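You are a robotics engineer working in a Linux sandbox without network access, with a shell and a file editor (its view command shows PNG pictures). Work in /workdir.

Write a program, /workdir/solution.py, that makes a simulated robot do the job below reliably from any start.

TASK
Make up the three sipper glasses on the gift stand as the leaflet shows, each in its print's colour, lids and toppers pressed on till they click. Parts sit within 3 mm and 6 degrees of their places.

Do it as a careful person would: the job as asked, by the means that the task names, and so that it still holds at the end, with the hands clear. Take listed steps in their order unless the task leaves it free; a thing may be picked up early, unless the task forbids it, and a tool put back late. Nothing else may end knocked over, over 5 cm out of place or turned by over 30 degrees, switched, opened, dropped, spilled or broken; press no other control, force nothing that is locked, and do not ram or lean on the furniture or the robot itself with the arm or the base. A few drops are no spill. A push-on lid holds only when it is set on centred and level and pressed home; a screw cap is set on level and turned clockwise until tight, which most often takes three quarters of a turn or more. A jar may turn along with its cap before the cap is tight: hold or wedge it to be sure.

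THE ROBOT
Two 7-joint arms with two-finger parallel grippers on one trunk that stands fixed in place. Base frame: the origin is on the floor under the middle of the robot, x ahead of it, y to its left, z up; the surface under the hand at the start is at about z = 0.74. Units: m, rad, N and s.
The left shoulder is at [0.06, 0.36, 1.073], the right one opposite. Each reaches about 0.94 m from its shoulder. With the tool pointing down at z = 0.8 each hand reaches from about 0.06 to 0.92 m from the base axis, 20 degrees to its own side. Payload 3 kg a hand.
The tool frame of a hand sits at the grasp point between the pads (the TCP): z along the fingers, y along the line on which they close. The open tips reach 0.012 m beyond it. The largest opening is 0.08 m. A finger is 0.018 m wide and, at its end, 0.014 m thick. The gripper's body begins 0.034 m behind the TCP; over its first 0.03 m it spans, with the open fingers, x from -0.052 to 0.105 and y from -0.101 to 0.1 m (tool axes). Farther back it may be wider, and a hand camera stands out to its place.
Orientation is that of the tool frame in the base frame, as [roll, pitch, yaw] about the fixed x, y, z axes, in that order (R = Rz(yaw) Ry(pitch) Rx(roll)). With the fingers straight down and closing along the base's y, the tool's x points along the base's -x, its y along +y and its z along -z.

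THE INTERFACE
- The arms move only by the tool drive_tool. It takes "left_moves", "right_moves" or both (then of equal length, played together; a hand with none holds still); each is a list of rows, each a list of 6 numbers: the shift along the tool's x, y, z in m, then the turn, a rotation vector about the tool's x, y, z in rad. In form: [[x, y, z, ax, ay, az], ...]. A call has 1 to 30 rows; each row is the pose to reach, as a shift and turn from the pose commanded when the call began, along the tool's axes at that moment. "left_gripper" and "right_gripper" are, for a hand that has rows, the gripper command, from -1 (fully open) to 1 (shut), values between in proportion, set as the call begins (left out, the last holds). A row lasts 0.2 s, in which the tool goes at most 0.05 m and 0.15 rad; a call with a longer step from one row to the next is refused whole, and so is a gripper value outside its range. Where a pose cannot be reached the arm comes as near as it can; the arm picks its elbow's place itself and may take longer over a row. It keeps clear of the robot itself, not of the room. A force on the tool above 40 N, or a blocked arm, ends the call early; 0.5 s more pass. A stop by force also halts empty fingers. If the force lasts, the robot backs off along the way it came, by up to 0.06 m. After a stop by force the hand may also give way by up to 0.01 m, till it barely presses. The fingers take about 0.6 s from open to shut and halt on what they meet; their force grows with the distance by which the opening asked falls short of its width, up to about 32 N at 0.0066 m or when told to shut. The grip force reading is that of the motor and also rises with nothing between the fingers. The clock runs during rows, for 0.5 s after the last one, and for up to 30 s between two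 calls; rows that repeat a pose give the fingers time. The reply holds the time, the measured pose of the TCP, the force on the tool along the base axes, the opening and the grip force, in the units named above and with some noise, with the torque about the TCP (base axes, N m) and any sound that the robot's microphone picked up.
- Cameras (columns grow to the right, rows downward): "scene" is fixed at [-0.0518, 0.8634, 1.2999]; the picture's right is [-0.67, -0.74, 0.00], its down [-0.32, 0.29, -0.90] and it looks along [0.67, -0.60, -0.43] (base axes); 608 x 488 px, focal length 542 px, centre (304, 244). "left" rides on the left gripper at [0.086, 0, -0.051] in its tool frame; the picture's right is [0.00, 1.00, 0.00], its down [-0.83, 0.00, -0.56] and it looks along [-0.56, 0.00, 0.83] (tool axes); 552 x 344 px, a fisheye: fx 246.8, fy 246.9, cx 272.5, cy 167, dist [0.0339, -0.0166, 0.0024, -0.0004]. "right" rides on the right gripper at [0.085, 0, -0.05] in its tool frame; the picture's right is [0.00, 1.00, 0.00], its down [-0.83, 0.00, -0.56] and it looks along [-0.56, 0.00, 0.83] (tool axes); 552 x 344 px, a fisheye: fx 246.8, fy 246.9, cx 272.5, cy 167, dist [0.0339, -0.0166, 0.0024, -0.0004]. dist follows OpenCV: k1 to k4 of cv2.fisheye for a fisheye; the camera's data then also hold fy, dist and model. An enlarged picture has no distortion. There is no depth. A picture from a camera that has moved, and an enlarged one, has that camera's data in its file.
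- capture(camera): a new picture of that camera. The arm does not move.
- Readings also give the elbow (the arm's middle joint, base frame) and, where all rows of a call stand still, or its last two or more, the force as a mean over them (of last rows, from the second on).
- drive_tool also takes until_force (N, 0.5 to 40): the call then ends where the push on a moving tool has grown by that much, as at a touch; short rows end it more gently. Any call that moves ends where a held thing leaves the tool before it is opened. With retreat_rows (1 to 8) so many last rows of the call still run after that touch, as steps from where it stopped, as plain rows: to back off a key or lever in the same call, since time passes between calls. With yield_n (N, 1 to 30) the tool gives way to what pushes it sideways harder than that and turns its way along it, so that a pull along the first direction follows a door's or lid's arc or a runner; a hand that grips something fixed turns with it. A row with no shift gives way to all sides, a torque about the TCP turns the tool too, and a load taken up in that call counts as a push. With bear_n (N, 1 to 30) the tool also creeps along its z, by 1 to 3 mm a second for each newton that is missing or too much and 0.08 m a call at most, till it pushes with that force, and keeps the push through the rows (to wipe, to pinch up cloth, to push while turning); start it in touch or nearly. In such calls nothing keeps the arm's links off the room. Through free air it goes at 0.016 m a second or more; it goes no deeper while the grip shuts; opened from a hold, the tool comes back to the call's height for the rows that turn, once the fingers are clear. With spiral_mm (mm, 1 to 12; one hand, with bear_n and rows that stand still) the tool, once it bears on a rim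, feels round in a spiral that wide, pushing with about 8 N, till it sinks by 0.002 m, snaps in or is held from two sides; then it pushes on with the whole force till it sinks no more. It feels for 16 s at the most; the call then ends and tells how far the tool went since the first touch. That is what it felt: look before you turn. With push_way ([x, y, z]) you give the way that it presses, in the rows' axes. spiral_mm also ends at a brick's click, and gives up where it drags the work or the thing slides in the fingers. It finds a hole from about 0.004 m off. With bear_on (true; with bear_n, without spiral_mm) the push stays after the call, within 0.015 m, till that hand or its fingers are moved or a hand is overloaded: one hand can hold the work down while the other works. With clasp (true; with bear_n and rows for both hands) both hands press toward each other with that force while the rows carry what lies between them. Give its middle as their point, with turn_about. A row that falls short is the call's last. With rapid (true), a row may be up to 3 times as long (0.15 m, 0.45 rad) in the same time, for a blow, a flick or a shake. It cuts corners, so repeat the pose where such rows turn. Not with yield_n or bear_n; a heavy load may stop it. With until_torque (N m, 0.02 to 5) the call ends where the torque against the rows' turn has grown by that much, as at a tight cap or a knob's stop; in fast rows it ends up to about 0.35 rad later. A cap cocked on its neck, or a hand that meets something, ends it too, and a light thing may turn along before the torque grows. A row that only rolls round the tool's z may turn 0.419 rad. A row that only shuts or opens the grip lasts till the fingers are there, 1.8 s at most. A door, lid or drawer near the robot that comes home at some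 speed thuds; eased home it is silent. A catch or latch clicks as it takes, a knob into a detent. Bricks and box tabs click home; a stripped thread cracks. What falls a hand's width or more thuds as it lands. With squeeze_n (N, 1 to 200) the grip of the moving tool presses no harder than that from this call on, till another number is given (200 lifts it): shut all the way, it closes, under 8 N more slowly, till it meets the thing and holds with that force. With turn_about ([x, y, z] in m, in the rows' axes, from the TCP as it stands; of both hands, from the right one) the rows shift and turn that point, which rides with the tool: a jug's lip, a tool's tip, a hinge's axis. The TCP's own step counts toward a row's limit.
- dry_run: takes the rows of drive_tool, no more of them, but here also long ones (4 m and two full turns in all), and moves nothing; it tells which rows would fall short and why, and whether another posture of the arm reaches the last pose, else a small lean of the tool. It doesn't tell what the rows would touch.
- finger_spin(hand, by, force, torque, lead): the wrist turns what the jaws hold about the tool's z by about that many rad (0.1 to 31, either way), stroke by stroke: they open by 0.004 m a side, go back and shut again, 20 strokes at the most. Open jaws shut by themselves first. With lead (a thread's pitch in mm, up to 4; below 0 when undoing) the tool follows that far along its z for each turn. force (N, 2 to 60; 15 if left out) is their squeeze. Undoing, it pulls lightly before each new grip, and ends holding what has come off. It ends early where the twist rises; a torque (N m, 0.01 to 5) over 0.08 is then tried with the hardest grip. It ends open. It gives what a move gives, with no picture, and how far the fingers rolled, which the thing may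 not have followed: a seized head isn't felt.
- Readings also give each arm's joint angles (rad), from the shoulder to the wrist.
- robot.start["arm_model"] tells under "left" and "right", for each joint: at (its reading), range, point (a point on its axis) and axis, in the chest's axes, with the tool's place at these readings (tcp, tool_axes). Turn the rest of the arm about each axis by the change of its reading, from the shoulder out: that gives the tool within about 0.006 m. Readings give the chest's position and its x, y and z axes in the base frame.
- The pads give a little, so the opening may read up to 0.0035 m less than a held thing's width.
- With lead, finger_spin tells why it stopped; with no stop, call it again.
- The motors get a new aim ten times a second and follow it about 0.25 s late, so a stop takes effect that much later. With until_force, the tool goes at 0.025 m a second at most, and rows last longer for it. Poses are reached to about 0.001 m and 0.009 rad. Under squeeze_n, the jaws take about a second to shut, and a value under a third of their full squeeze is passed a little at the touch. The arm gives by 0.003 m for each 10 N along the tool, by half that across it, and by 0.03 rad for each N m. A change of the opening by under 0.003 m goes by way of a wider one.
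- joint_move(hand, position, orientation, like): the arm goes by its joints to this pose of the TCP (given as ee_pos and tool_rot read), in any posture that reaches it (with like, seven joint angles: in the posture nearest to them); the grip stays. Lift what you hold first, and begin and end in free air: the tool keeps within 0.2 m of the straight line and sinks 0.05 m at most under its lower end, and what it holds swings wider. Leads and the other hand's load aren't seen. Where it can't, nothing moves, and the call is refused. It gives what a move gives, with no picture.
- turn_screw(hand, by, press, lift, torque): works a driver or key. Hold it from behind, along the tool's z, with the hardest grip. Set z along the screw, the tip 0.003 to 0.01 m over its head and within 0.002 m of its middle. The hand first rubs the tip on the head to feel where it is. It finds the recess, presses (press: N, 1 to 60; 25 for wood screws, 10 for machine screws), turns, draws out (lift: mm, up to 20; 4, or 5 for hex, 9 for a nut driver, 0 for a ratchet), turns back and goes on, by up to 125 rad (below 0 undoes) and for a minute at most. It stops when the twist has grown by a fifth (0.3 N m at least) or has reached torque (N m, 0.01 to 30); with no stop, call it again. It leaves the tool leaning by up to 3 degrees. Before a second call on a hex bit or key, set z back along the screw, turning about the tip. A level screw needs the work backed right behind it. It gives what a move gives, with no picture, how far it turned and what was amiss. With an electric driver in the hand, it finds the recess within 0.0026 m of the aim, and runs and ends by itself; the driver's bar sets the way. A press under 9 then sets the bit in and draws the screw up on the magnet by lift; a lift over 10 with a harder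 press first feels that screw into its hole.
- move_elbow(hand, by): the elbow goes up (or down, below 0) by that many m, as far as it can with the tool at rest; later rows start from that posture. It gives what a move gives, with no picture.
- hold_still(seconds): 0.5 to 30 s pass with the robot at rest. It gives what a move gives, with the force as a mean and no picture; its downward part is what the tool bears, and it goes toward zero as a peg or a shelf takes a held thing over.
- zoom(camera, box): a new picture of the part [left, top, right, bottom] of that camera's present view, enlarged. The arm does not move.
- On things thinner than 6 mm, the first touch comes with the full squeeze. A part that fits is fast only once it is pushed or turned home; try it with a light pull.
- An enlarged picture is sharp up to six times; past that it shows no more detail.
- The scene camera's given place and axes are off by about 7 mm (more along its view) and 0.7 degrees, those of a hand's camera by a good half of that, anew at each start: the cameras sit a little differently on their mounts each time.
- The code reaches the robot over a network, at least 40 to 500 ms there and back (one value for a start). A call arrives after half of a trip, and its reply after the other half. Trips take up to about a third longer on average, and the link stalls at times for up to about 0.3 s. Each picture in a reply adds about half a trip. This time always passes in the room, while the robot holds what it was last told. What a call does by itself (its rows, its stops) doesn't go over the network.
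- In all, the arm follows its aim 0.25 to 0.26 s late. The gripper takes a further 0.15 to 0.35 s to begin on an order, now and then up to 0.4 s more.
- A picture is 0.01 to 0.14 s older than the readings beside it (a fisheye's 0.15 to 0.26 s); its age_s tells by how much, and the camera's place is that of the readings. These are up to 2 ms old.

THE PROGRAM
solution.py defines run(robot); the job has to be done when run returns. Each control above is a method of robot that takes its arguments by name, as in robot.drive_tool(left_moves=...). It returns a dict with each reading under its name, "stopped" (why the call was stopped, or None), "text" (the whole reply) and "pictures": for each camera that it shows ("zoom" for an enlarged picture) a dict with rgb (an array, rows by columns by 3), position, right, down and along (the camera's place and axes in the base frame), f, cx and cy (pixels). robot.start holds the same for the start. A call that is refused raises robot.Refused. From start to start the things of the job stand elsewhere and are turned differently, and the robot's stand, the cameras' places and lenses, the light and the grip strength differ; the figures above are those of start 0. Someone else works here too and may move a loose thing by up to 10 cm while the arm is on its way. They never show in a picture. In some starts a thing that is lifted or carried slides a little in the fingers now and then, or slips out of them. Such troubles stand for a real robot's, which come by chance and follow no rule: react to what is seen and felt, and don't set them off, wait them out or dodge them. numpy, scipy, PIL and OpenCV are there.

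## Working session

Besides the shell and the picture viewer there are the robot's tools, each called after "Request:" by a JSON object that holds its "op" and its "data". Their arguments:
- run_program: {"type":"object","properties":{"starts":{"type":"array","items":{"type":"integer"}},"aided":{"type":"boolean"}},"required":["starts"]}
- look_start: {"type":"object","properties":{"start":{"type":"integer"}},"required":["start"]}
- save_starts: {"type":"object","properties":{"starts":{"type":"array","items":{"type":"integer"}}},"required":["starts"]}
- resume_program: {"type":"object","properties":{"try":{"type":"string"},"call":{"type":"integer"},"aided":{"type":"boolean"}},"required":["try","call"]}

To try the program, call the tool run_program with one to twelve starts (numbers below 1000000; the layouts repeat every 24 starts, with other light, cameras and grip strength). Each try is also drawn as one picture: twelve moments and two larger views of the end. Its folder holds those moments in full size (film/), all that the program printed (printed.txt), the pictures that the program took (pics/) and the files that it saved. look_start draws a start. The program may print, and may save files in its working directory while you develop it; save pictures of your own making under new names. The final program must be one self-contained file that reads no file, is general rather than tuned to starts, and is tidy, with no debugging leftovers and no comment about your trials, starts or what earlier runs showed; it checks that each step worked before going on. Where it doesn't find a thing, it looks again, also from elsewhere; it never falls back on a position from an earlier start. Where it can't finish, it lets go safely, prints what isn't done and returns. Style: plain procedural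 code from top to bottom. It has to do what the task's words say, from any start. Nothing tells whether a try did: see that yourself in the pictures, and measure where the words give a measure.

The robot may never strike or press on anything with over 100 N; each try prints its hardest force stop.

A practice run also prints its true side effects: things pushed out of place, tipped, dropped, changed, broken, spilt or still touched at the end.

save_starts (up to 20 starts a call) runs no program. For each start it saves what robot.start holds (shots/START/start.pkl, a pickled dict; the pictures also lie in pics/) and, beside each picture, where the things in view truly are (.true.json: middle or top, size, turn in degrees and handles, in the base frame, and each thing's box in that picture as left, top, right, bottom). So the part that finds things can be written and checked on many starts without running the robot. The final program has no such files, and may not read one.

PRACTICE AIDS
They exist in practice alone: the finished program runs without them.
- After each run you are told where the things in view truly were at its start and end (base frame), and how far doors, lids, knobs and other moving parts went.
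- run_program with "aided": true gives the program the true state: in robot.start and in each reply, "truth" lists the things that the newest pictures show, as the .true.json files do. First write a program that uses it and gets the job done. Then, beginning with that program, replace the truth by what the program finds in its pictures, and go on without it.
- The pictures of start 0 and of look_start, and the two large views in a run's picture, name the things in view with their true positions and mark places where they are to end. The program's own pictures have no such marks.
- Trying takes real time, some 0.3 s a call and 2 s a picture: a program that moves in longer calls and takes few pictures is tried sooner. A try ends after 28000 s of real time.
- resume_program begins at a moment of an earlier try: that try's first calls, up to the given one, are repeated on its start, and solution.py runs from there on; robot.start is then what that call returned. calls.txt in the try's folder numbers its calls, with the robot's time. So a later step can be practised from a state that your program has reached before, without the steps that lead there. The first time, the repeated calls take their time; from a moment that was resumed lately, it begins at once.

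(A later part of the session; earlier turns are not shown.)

```bash
cd /workdir; ls runs/015_start2 | grep -v '^d[0-9]'; cat runs/015_start2/log.txt
```

```text
calls.txt
film
film.png
log.pkl
log.txt
pics
printed.txt
solution.py
  80   70 mount left True [ 1.5 -1.   1.6] [-0.45 -0.01  0.01]
 104   90      move failed right [ 0.7353 -0.3535  0.93  ] [ 0.7276 -0.3532  1.0792] gap 0.0
 108   94 mount right False [ 3.7 -6.3  4.6] [-0.18  0.15  0.31]
 160  128   examine left - glass sc73 tilt0.2 err[-1.3  0.4  0.2]/0 moved 0.8 d001
 160  128    marks [  0. 316. 134.]
 160  128    marks [  3. 301.  12.]
 167  133   examine left - glass sc71 tilt0.1 err[-0.3 -0.1 -0.2]/0 moved 0.8 d002
 167  133    marks [  6.  16. 279.]
 167  133    marks [  2.  18. 222.]
 172  137   examine left - glass sc65 tilt0.5 err[-1.3 -0.5  0.7]/0 moved 1.9 d003
 172  137    marks [199.  10. 124.]
 172  137    marks [222.   3. 165.]
 173  137 stock True [ 0.49   1.18  -0.518  0.682] missing [] s-:77 lpu:60 lpi:65 lye:64 bpu:67 bpi:66 bye:63 spu:33 hpu:0 spi:40 hpi:0 sye:28 hye:0 tpu:45 tpi:43 tye:45 gpi:73 gye:71 gpu:65
 187  137      dry: right hand would fall short: row 4 (row 4: the arm is stretched; short by 0.005 m and 0.0 rad; another posture of the arm reaches the last pose)
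 188  137      dry: right hand would fall short: row 4 (row 4: the arm is stretched; short by 0.005 m and 0.0 rad; another posture of the arm reaches the last pose)
 189  137      dry: right hand would fall short: row 4 (row 4: the arm is stretched; short by 0.005 m and 0.0 rad; another posture of the arm reaches the last pose)
 190  137      dry: right hand would fall short: row 4 (row 4: the arm is stretched; short by 0.005 m and 0.017 rad; another posture of the arm reaches the last pose)
 197  137      dry: right hand would fall short: row 6, 7, 8 (row 6: joint 7 at its end (1 is at the shoulder); short by 0.01 m and 0.663 rad; another posture of the arm 
 198  137 PICK ('boot', 'purple') 
 206  156   examine left pur boot sc77 tilt0.1 err[-0.4  0.4  0.2]/0 moved 0.4 d004
 217  165   picked left -8/-9 > -39/-10 ('stand', None) gap 0.055 held [ 1.5  0.  13.2]
 227  171   grip pur boot sc64 tilt0.1 err[-0.4 -0.7  0.1]/0 shift [-0.4 -0.6  0.1] turn 0.2 d005
 227  171   support - stand sc69 tilt0.2 err[-1.1 -0.1  0. ]/0 shift [ 0.4 -0.4  0.2] d006
 232  173   grip pur boot sc57 tilt0.1 err[-0.5 -0.6  0.6]/0 shift [-0.3  0.  -0.1] turn 0.0 d007
 232  173   support - stand sc66 tilt0.2 err[-1.1 -0.1  0. ]/0 shift [-0.  0.  0.] d008
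 239  179   PUSH True [0.3 0.6 0.9]  [0.6, -0.5, 0.5]
 245  183   sits True pur boot sc68 tilt0.2 err[-1.1  0.2  0.2]/0 off [-0.3  1.   0.6]
 245  183 PICK ('boot', 'pink') 
 253  188   examine left pin boot sc54 tilt0.3 err[-0.3  0.5  0.3]/0 moved 0.7 d009
 263  198   picked left -14/0 > -10/0 ('stand', None) gap 0.0561 held [ 0.4  0.  11.2]
 267  201   grip pin boot sc58 tilt0.5 err[-0.4  0.  -0.3]/0 shift [-0.3 -0.2  0. ] turn 0.1 d010
 267  201   support - stand sc74 tilt0.1 err[-1.3 -0.2 -0. ]/0 shift [-0.2 -0.1 -0.1] d011
 272  203   grip pin boot sc55 tilt0.4 err[-0.9 -0.4  0.2]/1 shift [-0.2 -0.   0.3] turn 0.1 d012
 272  203   support - stand sc74 tilt0.2 err[-1.3 -0.2 -0. ]/0 shift [-0. -0. -0.] d013
 280  209   PUSH True [ 0.4 -0.3  0.3]  [0.2, -0.1, -0.1]
 285  213   sits True pin boot sc72 tilt0.2 err[-1.3  0.   0.1]/0 off [-0.1  0.2  0.5]
 285  213 PICK ('boot', 'yellow') 
 293  219   examine left yel boot sc73 tilt0.2 err[-1.2  0.9  0.5]/0 moved 1.1 d014
 302  228   picked left 4/0 > -25/0 ('stand', None) gap 0.0556 held [-1.2  0.  11. ]
 309  231   grip yel boot sc55 tilt0.7 err[-0.  -0.4 -0.5]/1 shift [-0.8 -0.3  0.7] turn 0.4 d015
 309  231   support - stand sc80 tilt0.2 err[-1.2  0.3  0. ]/0 shift [0.1 0.5 0. ] d016
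 314  233   grip yel boot sc49 tilt2.0 err[-0.3 -0.1 -0.1]/2 shift [0.1 0.3 2.4] turn 1.9 d017
 315  233   support - stand sc76 tilt0.2 err[-1.2  0.4  0.4]/0 shift [-0.1  0.1  0.3] d018
 322  238   PUSH True [ 0.  -0.3  0.9]  [0.9, -0.6, 0.7]
 327  242   sits True yel boot sc71 tilt0.2 err[-1.2  0.5  0.2]/0 off [-0.6 -0.1  0.4]
 331  242      dry: right hand would fall short: row 4, 5 (row 4: the arm would meet the other arm; short by 0.161 m and 0.279 rad; no clear posture reaches the last pose
 332  242      dry: right hand would fall short: row 3, 4, 5 (row 3: the arm would meet the other arm; short by 0.004 m and 0.0 rad; no clear posture reaches the last pos
 333  242      dry: right hand would fall short: row 4, 5 (row 4: the arm would meet the other arm; short by 0.161 m and 0.209 rad; no clear posture reaches the last pose
 334  242      dry: right hand would fall short: row 4, 5 (row 4: the arm would meet the other arm; short by 0.161 m and 0.332 rad; no clear posture reaches the last pose
 342  242      dry: right hand would fall short: row 3, 4, 5 (row 3: the arm would meet the other arm; short by 0.006 m and 0.017 rad; no clear posture reaches the last p
 343  242      dry: right hand would fall short: row 3, 4, 5 (row 3: the arm would meet the other arm; short by 0.008 m and 0.017 rad; no clear posture reaches the last p
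 344  242      dry: right hand would fall short: row 3, 4, 5 (row 3: the arm would meet the other arm; short by 0.019 m and 0.017 rad; no clear posture reaches the last p
 345  242      dry: right hand would fall short: row 3, 4, 5 (row 3: the arm would meet the other arm; short by 0.006 m and 0.017 rad; no clear posture reaches the last p
 349  242      dry: right hand would fall short: row 4, 5 (row 4: the arm would meet the other arm; short by 0.161 m and 0.244 rad; no clear posture reaches the last pose
 350  242      dry: right hand would fall short: row 3, 4, 5 (row 3: the arm would meet the other arm; short by 0.004 m and 0.017 rad; no clear posture reaches the last p
 351  242      dry: right hand would fall short: row 3, 4, 5 (row 3: the arm would meet the other arm; short by 0.054 m and 0.0 rad; no clear posture reaches the last pos
 353  242      dry: right hand would fall short: row 3, 4, 5 (row 3: the arm would meet the other arm; short by 0.016 m and 0.017 rad; no clear posture reaches the last p
 354  242      dry: right hand would fall short: row 6, 7, 8 (row 6: joint 7 at its end (1 is at the shoulder); short by 0.01 m and 0.663 rad; another posture of the arm 
 356  242      dry: right hand would fall short: row 6, 7, 8 (row 6: joint 7 at its end (1 is at the shoulder); short by 0.008 m and 0.524 rad; another posture of the arm
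 357  242 PICK ('glass', 'purple') 
 367  259   examine left pur glass sc74 tilt0.1 err[-0.7 -0.1 -0. ]/0 moved 1.0 d019
 377  270   picked left -20/0 > -13/0 ('boot', 'purple') gap 0.0493 held [ 0.3  0.  29.8]
 387  274   grip pur glass sc71 tilt0.4 err[-1.1  0.5 -0.6]/0 shift [-0.1 -0.3 -0.4] turn 0.5 d020
 387  274   support pur boot sc61 tilt0.7 err[-1.3  0.7  0.4]/0 shift [-0.2  0.5  0.2] d021
 392  276   grip pur glass sc68 tilt0.2 err[-1.4  0.8  0. ]/0 shift [0.5 0.  0.4] turn 0.3 d022
 393  276   support pur boot sc54 tilt0.6 err[-1.   0.8 -0.1]/0 shift [ 0.2  0.1 -0.5] d023
 404  284   PUSH True [ 0.3 -0.9  0.2]  [0.1, 0.8, 0.0]
 410  287   sits True pur glass sc90 tilt0.3 err[-1.2 -0.1 -0.4]/0 off [-0.  -0.9  0.3]
 410  287 PICK ('glass', 'pink') 
 418  293   examine left pin glass sc74 tilt0.2 err[-1.3  0.4 -0.1]/0 moved 0.3 d024
 426  303   picked left -20/0 > -14/0 ('boot', 'pink') gap 0.0492 held [-0.9  0.  29.2]
 434  306   grip pin glass sc67 tilt0.5 err[-1.3  0.3 -0.2]/0 shift [-0.2  0.  -0.2] turn 0.3 d025
 435  306   support pin boot sc68 tilt0.4 err[-0.4  0.4  0.1]/0 shift [-0.   0.4  0. ] d026
 440  308   grip pin glass sc65 tilt0.2 err[-1.2  0.4  0.5]/0 shift [ 0.  0. -0.] turn 0.2 d027
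 440  308   support pin boot sc58 tilt0.4 err[-0.5  0.4  0.4]/0 shift [-0.1 -0.   0.2] d028
 452  316   PUSH True [0.9 0.2 0.2]  [-0.4, -0.2, 0.3]
 457  320   sits True pin glass sc91 tilt0.3 err[-0.9  0.4 -0.1]/0 off [-0.5  0.1  0.1]
 457  320 PICK ('glass', 'yellow') 
 466  326   examine left yel glass sc71 tilt0.2 err[-0.9 -0.1 -0. ]/0 moved 0.6 d029
 477  336   picked left -16/0 > -9/0 ('boot', 'yellow') gap 0.0497 held [ 0.7  0.  29.3]
 488  341   grip yel glass sc59 tilt0.4 err[-0.9 -0.2 -0.3]/0 shift [-0.5 -0.2  0.6] turn 0.5 d030
 488  341   support yel boot sc64 tilt0.5 err[-1.3  0.9 -0.7]/0 shift [-0.2  0.4 -0.8] d031
 494  343   grip yel glass sc63 tilt0.2 err[-0.5 -0.1  0.2]/0 shift [ 0.5  0.2 -0.5] turn 0.1 d032
 494  343   support yel boot sc60 tilt1.1 err[-1.6  0.8 -0. ]/0 shift [-0.3 -0.   0.6] d033
 507  350   PUSH True [ 0.4 -0.1 -0. ]  [-0.4, -0.3, 0.1]
 513  354   sits True yel glass sc92 tilt0.3 err[-1.2  0.6 -0.2]/0 off [ 0.2 -0.2  0.4]
 520  354      dry: right hand would fall short: row 4, 5 (row 4: the arm would meet the other arm; short by 0.162 m and 0.227 rad; no clear posture reaches the last pose
 521  354      dry: right hand would fall short: row 4, 5 (row 4: the arm would meet the other arm; short by 0.162 m and 0.297 rad; no clear posture reaches the last pose
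 522  354      dry: right hand would fall short: row 4, 5 (row 4: the arm would meet the other arm; short by 0.164 m and 0.175 rad; no clear posture reaches the last pose
 523  354      dry: right hand would fall short: row 4, 5 (row 4: the arm would meet the other arm; short by 0.162 m and 0.367 rad; no clear posture reaches the last pose
 528  354      dry: right hand would fall short: row 4, 5 (row 4: the arm would meet the other arm; short by 0.155 m and 0.227 rad; no clear posture reaches the last pose
 529  354      dry: right hand would fall short: row 4, 5 (row 4: the arm would meet the other arm; short by 0.161 m and 0.489 rad; no clear posture reaches the last pose
 530  354      dry: right hand would fall short: row 3, 4, 5 (row 3: the arm would meet the other arm; short by 0.053 m and 0.0 rad; no clear posture reaches the last pos
 532  354      dry: right hand would fall short: row 3, 4, 5 (row 3: the arm would meet the other arm; short by 0.005 m and 0.0 rad; no clear posture reaches the last pos
 533  354      dry: right hand would fall short: row 6, 7, 8 (row 6: joint 7 at its end (1 is at the shoulder); short by 0.01 m and 0.663 rad; another posture of the arm 
 537  354      dry: right hand would fall short: row 6, 7, 8 (row 6: joint 7 at its end (1 is at the shoulder); short by 0.008 m and 0.524 rad; another posture of the arm
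 538  354 PICK ('lid', 'purple') 
 539  354      dry: right hand would fall short: row 4, 5 (row 4: the arm would meet the other arm; short by 0.164 m and 0.279 rad; no clear posture reaches the last pose
 540  354      dry: right hand would fall short: row 4, 5 (row 4: the arm would meet the other arm; short by 0.164 m and 0.332 rad; no clear posture reaches the last pose
 541  354      dry: right hand would fall short: row 4, 5 (row 4: the arm would meet the other arm; short by 0.164 m and 0.209 rad; no clear posture reaches the last pose
 542  354      dry: right hand would fall short: row 4, 5 (row 4: the arm would meet the other arm; short by 0.164 m and 0.14 rad; no clear posture reaches the last pose 
 555  374   examine right pur lid sc70 tilt0.4 err[-0.9  1.4 -2.3]/0 moved 2.2 d034
 567  387   pick failed [0.0608, 0.064]
 628  425 stock True [ 0.49   1.18  -0.506  0.682] missing [] s-:76 bpu:54 bpi:58 bye:60 hpu:0 hpi:0 hye:0 gpi:91 gye:92 gpu:90 lpu:56 lpi:70 lye:64 spu:43 spi:46 sye:42 tpu:46 tpi:48 tye:44
 628  425 PICK ('lid', 'purple') 
 652  449   examine right pur lid sc69 tilt0.3 err[-1.1  1.  -1.4]/0 moved 1.3 d035
 662  459   picked right -13/-9 > -7/-10 ('glass', 'purple') gap 0.0509 held [1.2 0.  7.8]
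 671  465   grip pur lid sc42 tilt0.2 err[-1.6  1.6 -2.4]/0 shift [-1.3  2.4  0.3] turn 0.3 d036
 671  465   support pur glass sc87 tilt0.3 err[-1.8  0.6 -2.6]/0 shift [-0.6  0.8 -2.3] d037
 676  467   grip pur lid sc39 tilt0.3 err[-1.5  1.4 -1.6]/1 shift [-0.   0.   0.1] turn 0.1 d038
 676  467   support pur glass sc70 tilt1.0 err[-2.2 -0.2 -2.2]/0 shift [-0.5 -0.8  0.5] d039
 685  470      drive: stopped in row 9 (right hand): the force on the tool changed by as much as was asked; the commanded pose now lies on the row's line, as far along as the tool go snap
 685  472   PUSH True [-0.   0.1  0.7] snap [0.8, 0.6, 0.2]
 691  476   sits True pur lid sc90 tilt0.3 err[-2.1  1.3 -1.7]/0 off [-1.1 -0.3  0.6]
 691  476 PICK ('lid', 'pink') 
 692  476      dry: left hand would fall short: row 2, 3 (row 2: the arm would meet the other arm; short by 0.078 m and 0.087 rad; no clear posture reaches the last pose 
 693  476      dry: left hand would fall short: row 2, 3 (row 2: the arm would meet the other arm; short by 0.083 m and 0.07 rad; another posture of the arm reaches the l
 693  476      dry: left hand would fall short: row 2, 3 (row 2: the arm would meet the other arm; short by 0.088 m and 0.035 rad; another posture of the arm reaches the 
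 708  490   examine left pin lid sc73 tilt0.1 err[-0.4  0.2  0. ]/0 moved 0.9 d040
 720  501   picked left -3/-9 > -25/-10 ('glass', 'pink') gap 0.0519 held [1.5 0.  7.7]
 727  504   grip pin lid sc47 tilt0.3 err[-0.5 -0.  -0.1]/0 shift [ 0.3 -0.5 -0.2] turn 0.2 d041
 727  504   support pin glass sc89 tilt0.3 err[-0.7  0.4 -0.1]/0 shift [ 0.2 -0.  -0. ] d042
 734  507   grip pin lid sc49 tilt0.3 err[-1.2  0.8  0.3]/0 shift [ 0.1  0.9 -0.1] turn 0.1 d043
 734  507   support pin glass sc89 tilt0.4 err[-0.8  0.4 -0.1]/0 shift [-0.1  0.   0. ] d044
 743  511      drive: stopped in row 9 (left hand): the force on the tool changed by as much as was asked; the commanded pose now lies on the row's line, as far along as the tool got snap
 743  513   PUSH True [-0.2  0.2  0.4] snap [-0.1, -0.6, -0.9]
 749  517   sits True pin lid sc84 tilt0.1 err[-0.8  0.6 -0.1]/0 off [-0.2  0.3  0.1]
 749  517 PICK ('lid', 'yellow') 
 760  524   examine left yel lid sc76 tilt23.5 err[-1.2  0.6 -0. ]/24 moved 3.5 d045
 774  537   picked left -34/-23 > -13/0 ('glass', 'yellow') gap 0.0519 held [0.8 0.  8.4]
 781  541   grip yel lid sc61 tilt0.4 err[-0.4  0.3 -0.3]/1 shift [ 0.1 -0.1 -0. ] turn 0.2 d046
 781  541   support yel glass sc90 tilt0.5 err[-1.2  0.4  0.1]/0 shift [-0.  -0.2  0.2] d047
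 786  543   grip yel lid sc68 tilt0.2 err[-1.1  0.2 -0.2]/0 shift [ 0.  -0.2  0.1] turn 0.1 d048
 786  543   support yel glass sc85 tilt0.3 err[-1.   0.4 -0.2]/0 shift [ 0.2  0.  -0.3] d049
 795  546      drive: stopped in row 10 (left hand): the force on the tool changed by as much as was asked; the commanded pose now lies on the row's line, as far along as the tool go snap
 795  549   PUSH True [0.  0.5 0.4] snap [0.4, -0.7, -0.8]
 801  553   sits True yel lid sc84 tilt0.1 err[-0.7 -0.2  0. ]/0 off [0.  0.4 0.2]
 807  553      dry: right hand would fall short: row 6, 7 (row 6: joint 7 at its end (1 is at the shoulder); short by 0.015 m and 0.873 rad; another posture of the arm re
 808  553      dry: right hand would fall short: row 4, 5 (row 4: the arm would meet the other arm; short by 0.152 m and 0.227 rad; no clear posture reaches the last pose
 809  553      dry: right hand would fall short: row 6, 7, 8 (row 6: joint 7 at its end (1 is at the shoulder); short by 0.011 m and 0.593 rad; another posture of the arm
 812  553      dry: right hand would fall short: row 7, 8, 9 (row 7: joint 7 at its end (1 is at the shoulder); short by 0.006 m and 0.436 rad; another posture of the arm
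 813  553      dry: right hand would fall short: row 7, 8 (row 7: joint 7 at its end (1 is at the shoulder); short by 0.009 m and 0.646 rad; another posture of the arm re
 814  553 PICK ('straw', 'purple') 
 815  553      dry: right hand would fall short: row 4, 5 (row 4: the arm would meet the other arm; short by 0.125 m and 0.192 rad; no clear posture reaches the last pose
 817  553      dry: right hand would fall short: row 4, 5 (row 4: the arm would meet the other arm; short by 0.125 m and 0.244 rad; no clear posture reaches the last pose
 818  553      dry: right hand would fall short: row 4, 5 (row 4: the arm would meet the other arm; short by 0.125 m and 0.157 rad; no clear posture reaches the last pose
 819  553      dry: right hand would fall short: row 4, 5 (row 4: the arm would meet the other arm; short by 0.134 m and 0.332 rad; no clear posture reaches the last pose
 833  568   examine right pur straw sc54 tilt0.3 err[-1.   1.4 -2.2]/0 moved 0.9 d050
 844  578   picked right -16/-10 > -10/-10 ('lid', 'purple') gap 0.0068 held [10.   0.  55.7]
 853  583   grip pur straw sc21 tilt22.8 err[12.4 21.4  5.5]/0 shift [-23.5   1.6   8.1] turn 22.7 d051
 854  583   support pur lid sc77 tilt0.4 err[-0.2  1.1 -2. ]/0 shift [ 1.8 -0.2 -0.3] d052
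 864  588   grip pur straw sc21 tilt0.4 err[-24.8  -0.2  -3.9]/23 shift [0. 0. 0.] turn 0.0 d053
 864  588   support pur lid sc49 tilt0.4 err[-0.8  0.9 -0.8]/0 shift [-0.5 -0.2  1.2] d054
 881  598   PUSH True [-0.4 -0.2 -3.7]  [0.3, -0.4, 0.0]
 887  602   sits False pur straw sc6 tilt1.2 err[-44.    4.4   8.6]/5 off [ 6.8 -0.5  0.2]
 887  602 PICK ('straw', 'purple') 
 903  617   examine left None  d055
 903  617   pick failed [0.0401, 0.0186]
 958  648 stock True [ 0.49   1.18  -0.506  0.682] missing [] s-:76 bpu:54 bpi:58 bye:60 hpu:0 hpi:0 hye:0 gpi:89 gye:85 gpu:70 lpu:49 lpi:84 lye:84 spu:38 spi:44 sye:42 tpu:54 tpi:49 tye:44
 958  648 PICK ('straw', 'purple') 
 981  670   examine left pur straw sc53 tilt5.1 err[-1.4  0.5  0.9]/5 moved 3.0 d056
 994  681   picked left -21/5 > -11/0 ('lid', 'purple') gap 0.0071 held [-0.6  0.  55.5]
1000  683   grip pur straw sc36 tilt0.4 err[-1.3  0.4  0.7]/0 shift [-0.2 -0.1  0.5] turn 0.1 d057
1000  683   support pur lid sc79 tilt0.4 err[-1.2  0.3 -0.3]/0 shift [1.6 0.4 0.5] d058
1006  686   grip pur straw sc29 tilt0.3 err[-1.5 -0.1  0.3]/0 shift [ 0.  -0.3  0.1] turn 0.2 d059
1006  686   support pur lid sc66 tilt0.3 err[-1.4  0.3  0.2]/0 shift [-0.2 -0.1  0.5] d060
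1024  696   PUSH True [ 0.5 -0.2 -1.2]  [-0.7, 0.0, 1.6]
1031  700   sits True pur straw sc61 tilt0.2 err[-0.7  0.2  1. ]/0 off [ 0.6 -0.1 -0.4]
1031  700 PICK ('straw', 'pink') 
1040  707   examine left pin straw sc62 tilt0.1 err[-1.   0.3 -0.2]/0 moved 1.6 d061
1049  717   picked left -15/0 > -21/0 ('lid', 'pink') gap 0.0071 held [-0.2  0.  55.9]
1055  720   grip pin straw sc34 tilt0.2 err[-0.  -0.1 -0.2]/0 shift [-0.8 -0.4  0.2] turn 0.4 d062
1055  720   support pin lid sc77 tilt0.2 err[-1.   0.4 -0.2]/0 shift [-0.2 -0.2 -0.2] d063
1060  723   grip pin straw sc26 tilt0.1 err[-0.9  0.1  0.2]/0 shift [ 0.8  0.4 -0.6] turn 0.1 d064
1060  723   support pin lid sc63 tilt0.7 err[-0.8  0.5 -0.9]/0 shift [ 0.2  0.1 -0.7] d065
1075  733   PUSH True [0.6 0.5 0.1]  [0.4, 0.2, 0.3]
1080  737   sits True pin straw sc63 tilt0.4 err[-0.5  0.8 -0. ]/0 off [ 0.4  0.3 -0.3]
1080  737 PICK ('straw', 'yellow') 
1089  744   examine left yel straw sc57 tilt179.8 err[-1.5  0.5  0. ]/0 moved 1.5 d066
1090  744   pick failed [0.04, 0.0]
1092  746      move failed left [ 0.6901 -0.1707  1.08  ] [ 0.6902 -0.1701  1.0449] gap 0.0
1143  776 stock True [ 0.49   1.18  -0.506  0.682] missing [] s-:76 bpu:54 bpi:58 bye:60 hpu:0 hpi:0 hye:0 gpi:89 gye:85 gpu:70 lpu:66 lpi:63 lye:84 spu:61 spi:63 sye:35 tpu:48 tpi:44 tye:35
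1143  776 PICK ('straw', 'yellow') 
1150  776      dry: left hand would fall short: row 3, 4, 5 (row 3: the arm would meet the other arm; short by 0.15 m and 0.175 rad; another posture of the arm reaches th
1151  776      dry: left hand would fall short: row 3, 4, 5 (row 3: the arm would meet the other arm; short by 0.147 m and 0.209 rad; another posture of the arm reaches t
1152  776      dry: left hand would fall short: row 3, 4, 5 (row 3: the arm would meet the other arm; short by 0.153 m and 0.157 rad; another posture of the arm reaches t
1153  776      dry: left hand would fall short: row 3, 4, 5 (row 3: the arm would meet the other arm; short by 0.146 m and 0.244 rad; no clear posture reaches the last po
1159  776      dry: left hand would fall short: row 4, 5, 6, 7 (row 4: the arm would meet the other arm; short by 0.105 m and 0.506 rad; no clear posture reaches the last
1164  776      dry: left hand would fall short: row 4, 5, 6, 7 (row 4: the arm would meet the other arm; short by 0.102 m and 0.524 rad; no clear posture reaches the last
1171  776      dry: left hand would fall short: row 4, 5, 6, 7, 8 (row 4: the arm would meet the other arm; short by 0.038 m and 0.209 rad; another posture of the arm rea
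1177  776      dry: left hand would fall short: row 4, 5, 6, 7, 8 (row 4: the arm would meet the other arm; short by 0.035 m and 0.209 rad; no clear posture reaches the l
1191  795   examine left yel straw sc49 tilt0.1 err[-1.2  0.4  0. ]/0 moved 2.0 d067
1201  806   picked left -9/-9 > -11/-10 ('lid', 'yellow') gap 0.007 held [ 8.8  0.  55.4]
1207  810   grip yel straw sc21 tilt0.6 err[-0.3 -0.6  0.5]/0 shift [-0.8 -0.2 -0.2] turn 0.6 d068
1207  810   support yel lid sc74 tilt0.3 err[-0.6  0.2 -0.1]/0 shift [ 0.1  0.4 -0.1] d069
1212  812   grip yel straw sc18 tilt0.2 err[-1.4  0.6  0.2]/0 shift [ 1.2 -0.2 -0.3] turn 0.4 d070
1212  812   support yel lid sc58 tilt0.5 err[-0.8  0.1 -0.4]/0 shift [-0.1 -0.1 -0.3] d071
1228  822   PUSH True [-0.5 -0.7 -0.4]  [0.2, -0.5, -0.1]
1234  826   sits True yel straw sc56 tilt0.8 err[-0.9  1.   0.1]/0 off [-0.  -0.1 -0.7]
1236  826      dry: right hand would fall short: row 4, 5 (row 4: the arm would meet the other arm; short by 0.161 m and 0.14 rad; no clear posture reaches the last pose 
1237  826      dry: right hand would fall short: row 6, 7, 8 (row 6: joint 7 at its end (1 is at the shoulder); short by 0.01 m and 0.663 rad; another posture of the arm 
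1239  826      dry: right hand would fall short: row 7, 8, 9 (row 7: joint 7 at its end (1 is at the shoulder); short by 0.006 m and 0.489 rad; another posture of the arm
1241  826      dry: right hand would fall short: row 7, 8 (row 7: joint 7 at its end (1 is at the shoulder); short by 0.01 m and 0.681 rad; another posture of the arm rea
1247  826      dry: right hand would fall short: row 4, 5 (row 4: the arm would meet the other arm; short by 0.049 m and 0.175 rad; another posture of the arm reaches the
1247  826      dry: right hand would fall short: row 5 (row 5: the arm would meet the other arm; short by 0.024 m and 0.087 rad; another posture of the arm reaches the la
1249  826 PICK ('topper', 'purple') 
1251  826      dry: right hand would fall short: row 4, 5 (row 4: the arm would meet the other arm; short by 0.125 m and 0.175 rad; no clear posture reaches the last pose
1252  826      dry: right hand would fall short: row 4, 5 (row 4: the arm would meet the other arm; short by 0.144 m and 0.454 rad; no clear posture reaches the last pose
1253  826      dry: right hand would fall short: row 4, 5 (row 4: the arm would meet the other arm; short by 0.164 m and 0.017 rad; no clear posture reaches the last pose
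1267  843   examine right pur topper sc53 tilt0.8 err[-0.5  1.3 -2.1]/0 moved 3.2 d072
1275  852   picked right 1/-10 > -10/-10 ('straw', 'purple') gap 0.0257 held [1.5 0.  7. ]
1283  857   grip pur topper sc36 tilt1.1 err[-2.2  1.  -1.9]/1 shift [-0.6  2.4 -0.5] turn 1.1 d073
1283  857   support pur straw sc42 tilt0.9 err[-1.7  0.8 -1.9]/0 shift [-0.9  0.7 -2.9] d074
1287  859   grip pur topper sc38 tilt0.6 err[-2.3  0.6 -1.5]/2 shift [ 0.5  0.2 -0.4] turn 0.2 d075
1288  859   support pur straw sc38 tilt0.4 err[-2.   0.6 -1. ]/0 shift [-0.3 -0.3  0.9] d076
1295  863      drive: stopped in row 12 (right hand): the force on the tool changed by as much as was asked; the commanded pose now lies on the row's line, as far along as the tool g snap
1295  866   PUSH True [0.8 0.9 0.2] snap [-0.2, 0.3, 1.5]
1300  870   sits True pur topper sc61 tilt1.8 err[-2.1  0.4 -1.2]/2 off [1.7 0.4 0.4]
1300  870 PICK ('topper', 'pink') 
1310  877   examine right pin topper sc38 tilt1.0 err[-0.9  1.2 -2.5]/0 moved 2.8 d077
1313  877      dry: right hand would fall short: row 7, 8 (row 7: joint 7 at its end (1 is at the shoulder); short by 0.001 m and 0.419 rad; another posture of the arm re
1316  877      dry: right hand would fall short: row 7, 8 (row 7: joint 7 at its end (1 is at the shoulder); short by 0.0 m and 0.244 rad; another posture of the arm reac
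1325  889   picked right 12/-20 > 15/-19 ('straw', 'pink') gap 0.0257 held [3.4 0.  8.7]
1333  892   grip pin topper sc29 tilt1.0 err[-1.3  1.3 -2.1]/1 shift [ 0.1  1.8 -0.4] turn 0.9 d078
1333  892   support pin straw sc51 tilt0.4 err[-1.1  1.1 -0.8]/0 shift [-0.6  0.3 -0.8] d079
1338  895   grip pin topper sc33 tilt0.7 err[-2.   1.3 -1.2]/2 shift [-0.1  0.2 -0.4] turn 0.6 d080
1338  895   support pin straw sc45 tilt0.7 err[-1.   1.2 -1.2]/0 shift [ 0.   0.1 -0.4] d081
1348  899      drive: stopped in row 12 (right hand): the force on the tool changed by as much as was asked; the commanded pose now lies on the row's line, as far along as the tool g snap
1348  902   PUSH True [0.8 0.2 0.1] snap [-0.8, -0.5, 0.0]
1354  906   sits True pin topper sc59 tilt0.5 err[-1.9  1.8 -0.3]/1 off [-1.3 -0.   1.5]
1354  906 PICK ('topper', 'yellow') 
1363  906      dry: left hand would fall short: row 3, 4, 5, 6, 7, 8, 9 (row 3: the arm would meet the other arm; short by 0.02 m and 0.105 rad; another posture of the ar
1364  906      dry: left hand would fall short: row 3, 4, 5, 6, 7, 8 (row 3: the arm would meet the other arm; short by 0.05 m and 0.227 rad; another posture of the arm r
1373  906      dry: left hand would fall short: row 3, 4, 5, 6, 7, 8, 9 (row 3: the arm would meet the other arm; short by 0.025 m and 0.122 rad; another posture of the a
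1374  906      dry: left hand would fall short: row 3, 4, 5, 6, 7 (row 3: the arm would meet the other arm; short by 0.098 m and 0.384 rad; another posture of the arm rea
1376  906      dry: left hand would fall short: row 3, 4, 5, 6, 7, 8 (row 3: the arm would meet the other arm; short by 0.054 m and 0.262 rad; another posture of the arm 
1384  906      dry: left hand would fall short: row 3, 4, 5, 6, 7, 8, 9 (row 3: the arm would meet the other arm; short by 0.034 m and 0.209 rad; another posture of the a
1390  906      dry: left hand would fall short: row 3, 4, 5, 6, 7, 8 (row 3: the arm would meet the other arm; short by 0.067 m and 0.367 rad; another posture of the arm 
1391  906      dry: left hand would fall short: row 3, 4, 5, 6, 7 (row 3: the arm would meet the other arm; short by 0.101 m and 0.384 rad; another posture of the arm rea
1393  906      dry: left hand would fall short: row 3, 4, 5, 6, 7 (row 3: the arm would meet the other arm; short by 0.106 m and 0.489 rad; another posture of the arm rea
1398  906      dry: left hand would fall short: row 3, 4, 5, 6, 7, 8, 9 (row 3: the arm would meet the other arm; short by 0.038 m and 0.227 rad; no clear posture reaches
1400  906      dry: left hand would fall short: row 2, 3, 4, 5 (row 2: the arm would meet the other arm; short by 0.055 m and 0.052 rad; another posture of the arm reache
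1401  906      dry: left hand would fall short: row 2, 3, 4, 5 (row 2: the arm would meet the other arm; short by 0.075 m and 0.175 rad; no clear posture reaches the last
1403  906      dry: left hand would fall short: row 2, 3, 4, 5 (row 2: the arm would meet the other arm; short by 0.109 m and 0.14 rad; another posture of the arm reaches
1404  906      dry: left hand would fall short: row 2, 3, 4, 5 (row 2: the arm would meet the other arm; short by 0.066 m and 0.052 rad; another posture of the arm reache
1409  906      dry: left hand would fall short: row 3, 4, 5, 6, 7, 8 (row 3: the arm would meet the other arm; short by 0.07 m and 0.367 rad; another posture of the arm r
1422  917   examine right yel topper sc51 tilt1.0 err[-0.9  0.6 -2. ]/0 moved 8.0 d082
1437  931   examine left yel topper sc64 tilt0.3 err[-0.2  0.7  1. ]/0 moved 3.1 d083
1438  931      dry: right hand would fall short: row 1, 2, 3, 4 (row 1: the arm would meet the other arm; short by 0.016 m and 0.07 rad; no clear posture reaches the last
1439  931      dry: right hand would fall short: row 3, 4, 5, 6 (row 3: the arm would meet the other arm; short by 0.043 m and 0.367 rad; no clear posture reaches the las
1440  931      dry: right hand would fall short: row 1, 2, 3 (row 1: the arm would meet the other arm; short by 0.064 m and 0.14 rad; no clear posture reaches the last po
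1451  943   picked left 26/-10 > 7/-9 ('straw', 'yellow') gap 0.0253 held [ 3.1  0.  14.7]
1461  948   grip yel topper sc40 tilt0.6 err[-1.   0.4  0.1]/0 shift [1.  0.1 0.1] turn 0.3 d084
1461  948   support yel straw sc58 tilt1.0 err[-0.8  0.9 -0.1]/0 shift [ 0.1 -0.  -0.2] d085
1466  951   grip yel topper sc42 tilt0.5 err[-1.3 -0.1 -0.2]/1 shift [-0.2 -0.2  0.4] turn 0.3 d086
1466  951   support yel straw sc50 tilt1.0 err[-0.8  0.7 -0. ]/0 shift [-0.  -0.2  0. ] d087
1477  954      drive: stopped in row 12 (left hand): the force on the tool changed by as much as was asked; the commanded pose now lies on the row's line, as far along as the tool go snap
1477  957   PUSH True [-0.   0.4  1. ] snap [0.7, 0.0, 1.3]
1483  961   sits True yel topper sc58 tilt0.4 err[-1.2  0.4  0.6]/0 off [-1.3  0.2  1.2]
1487  966 END 15
```

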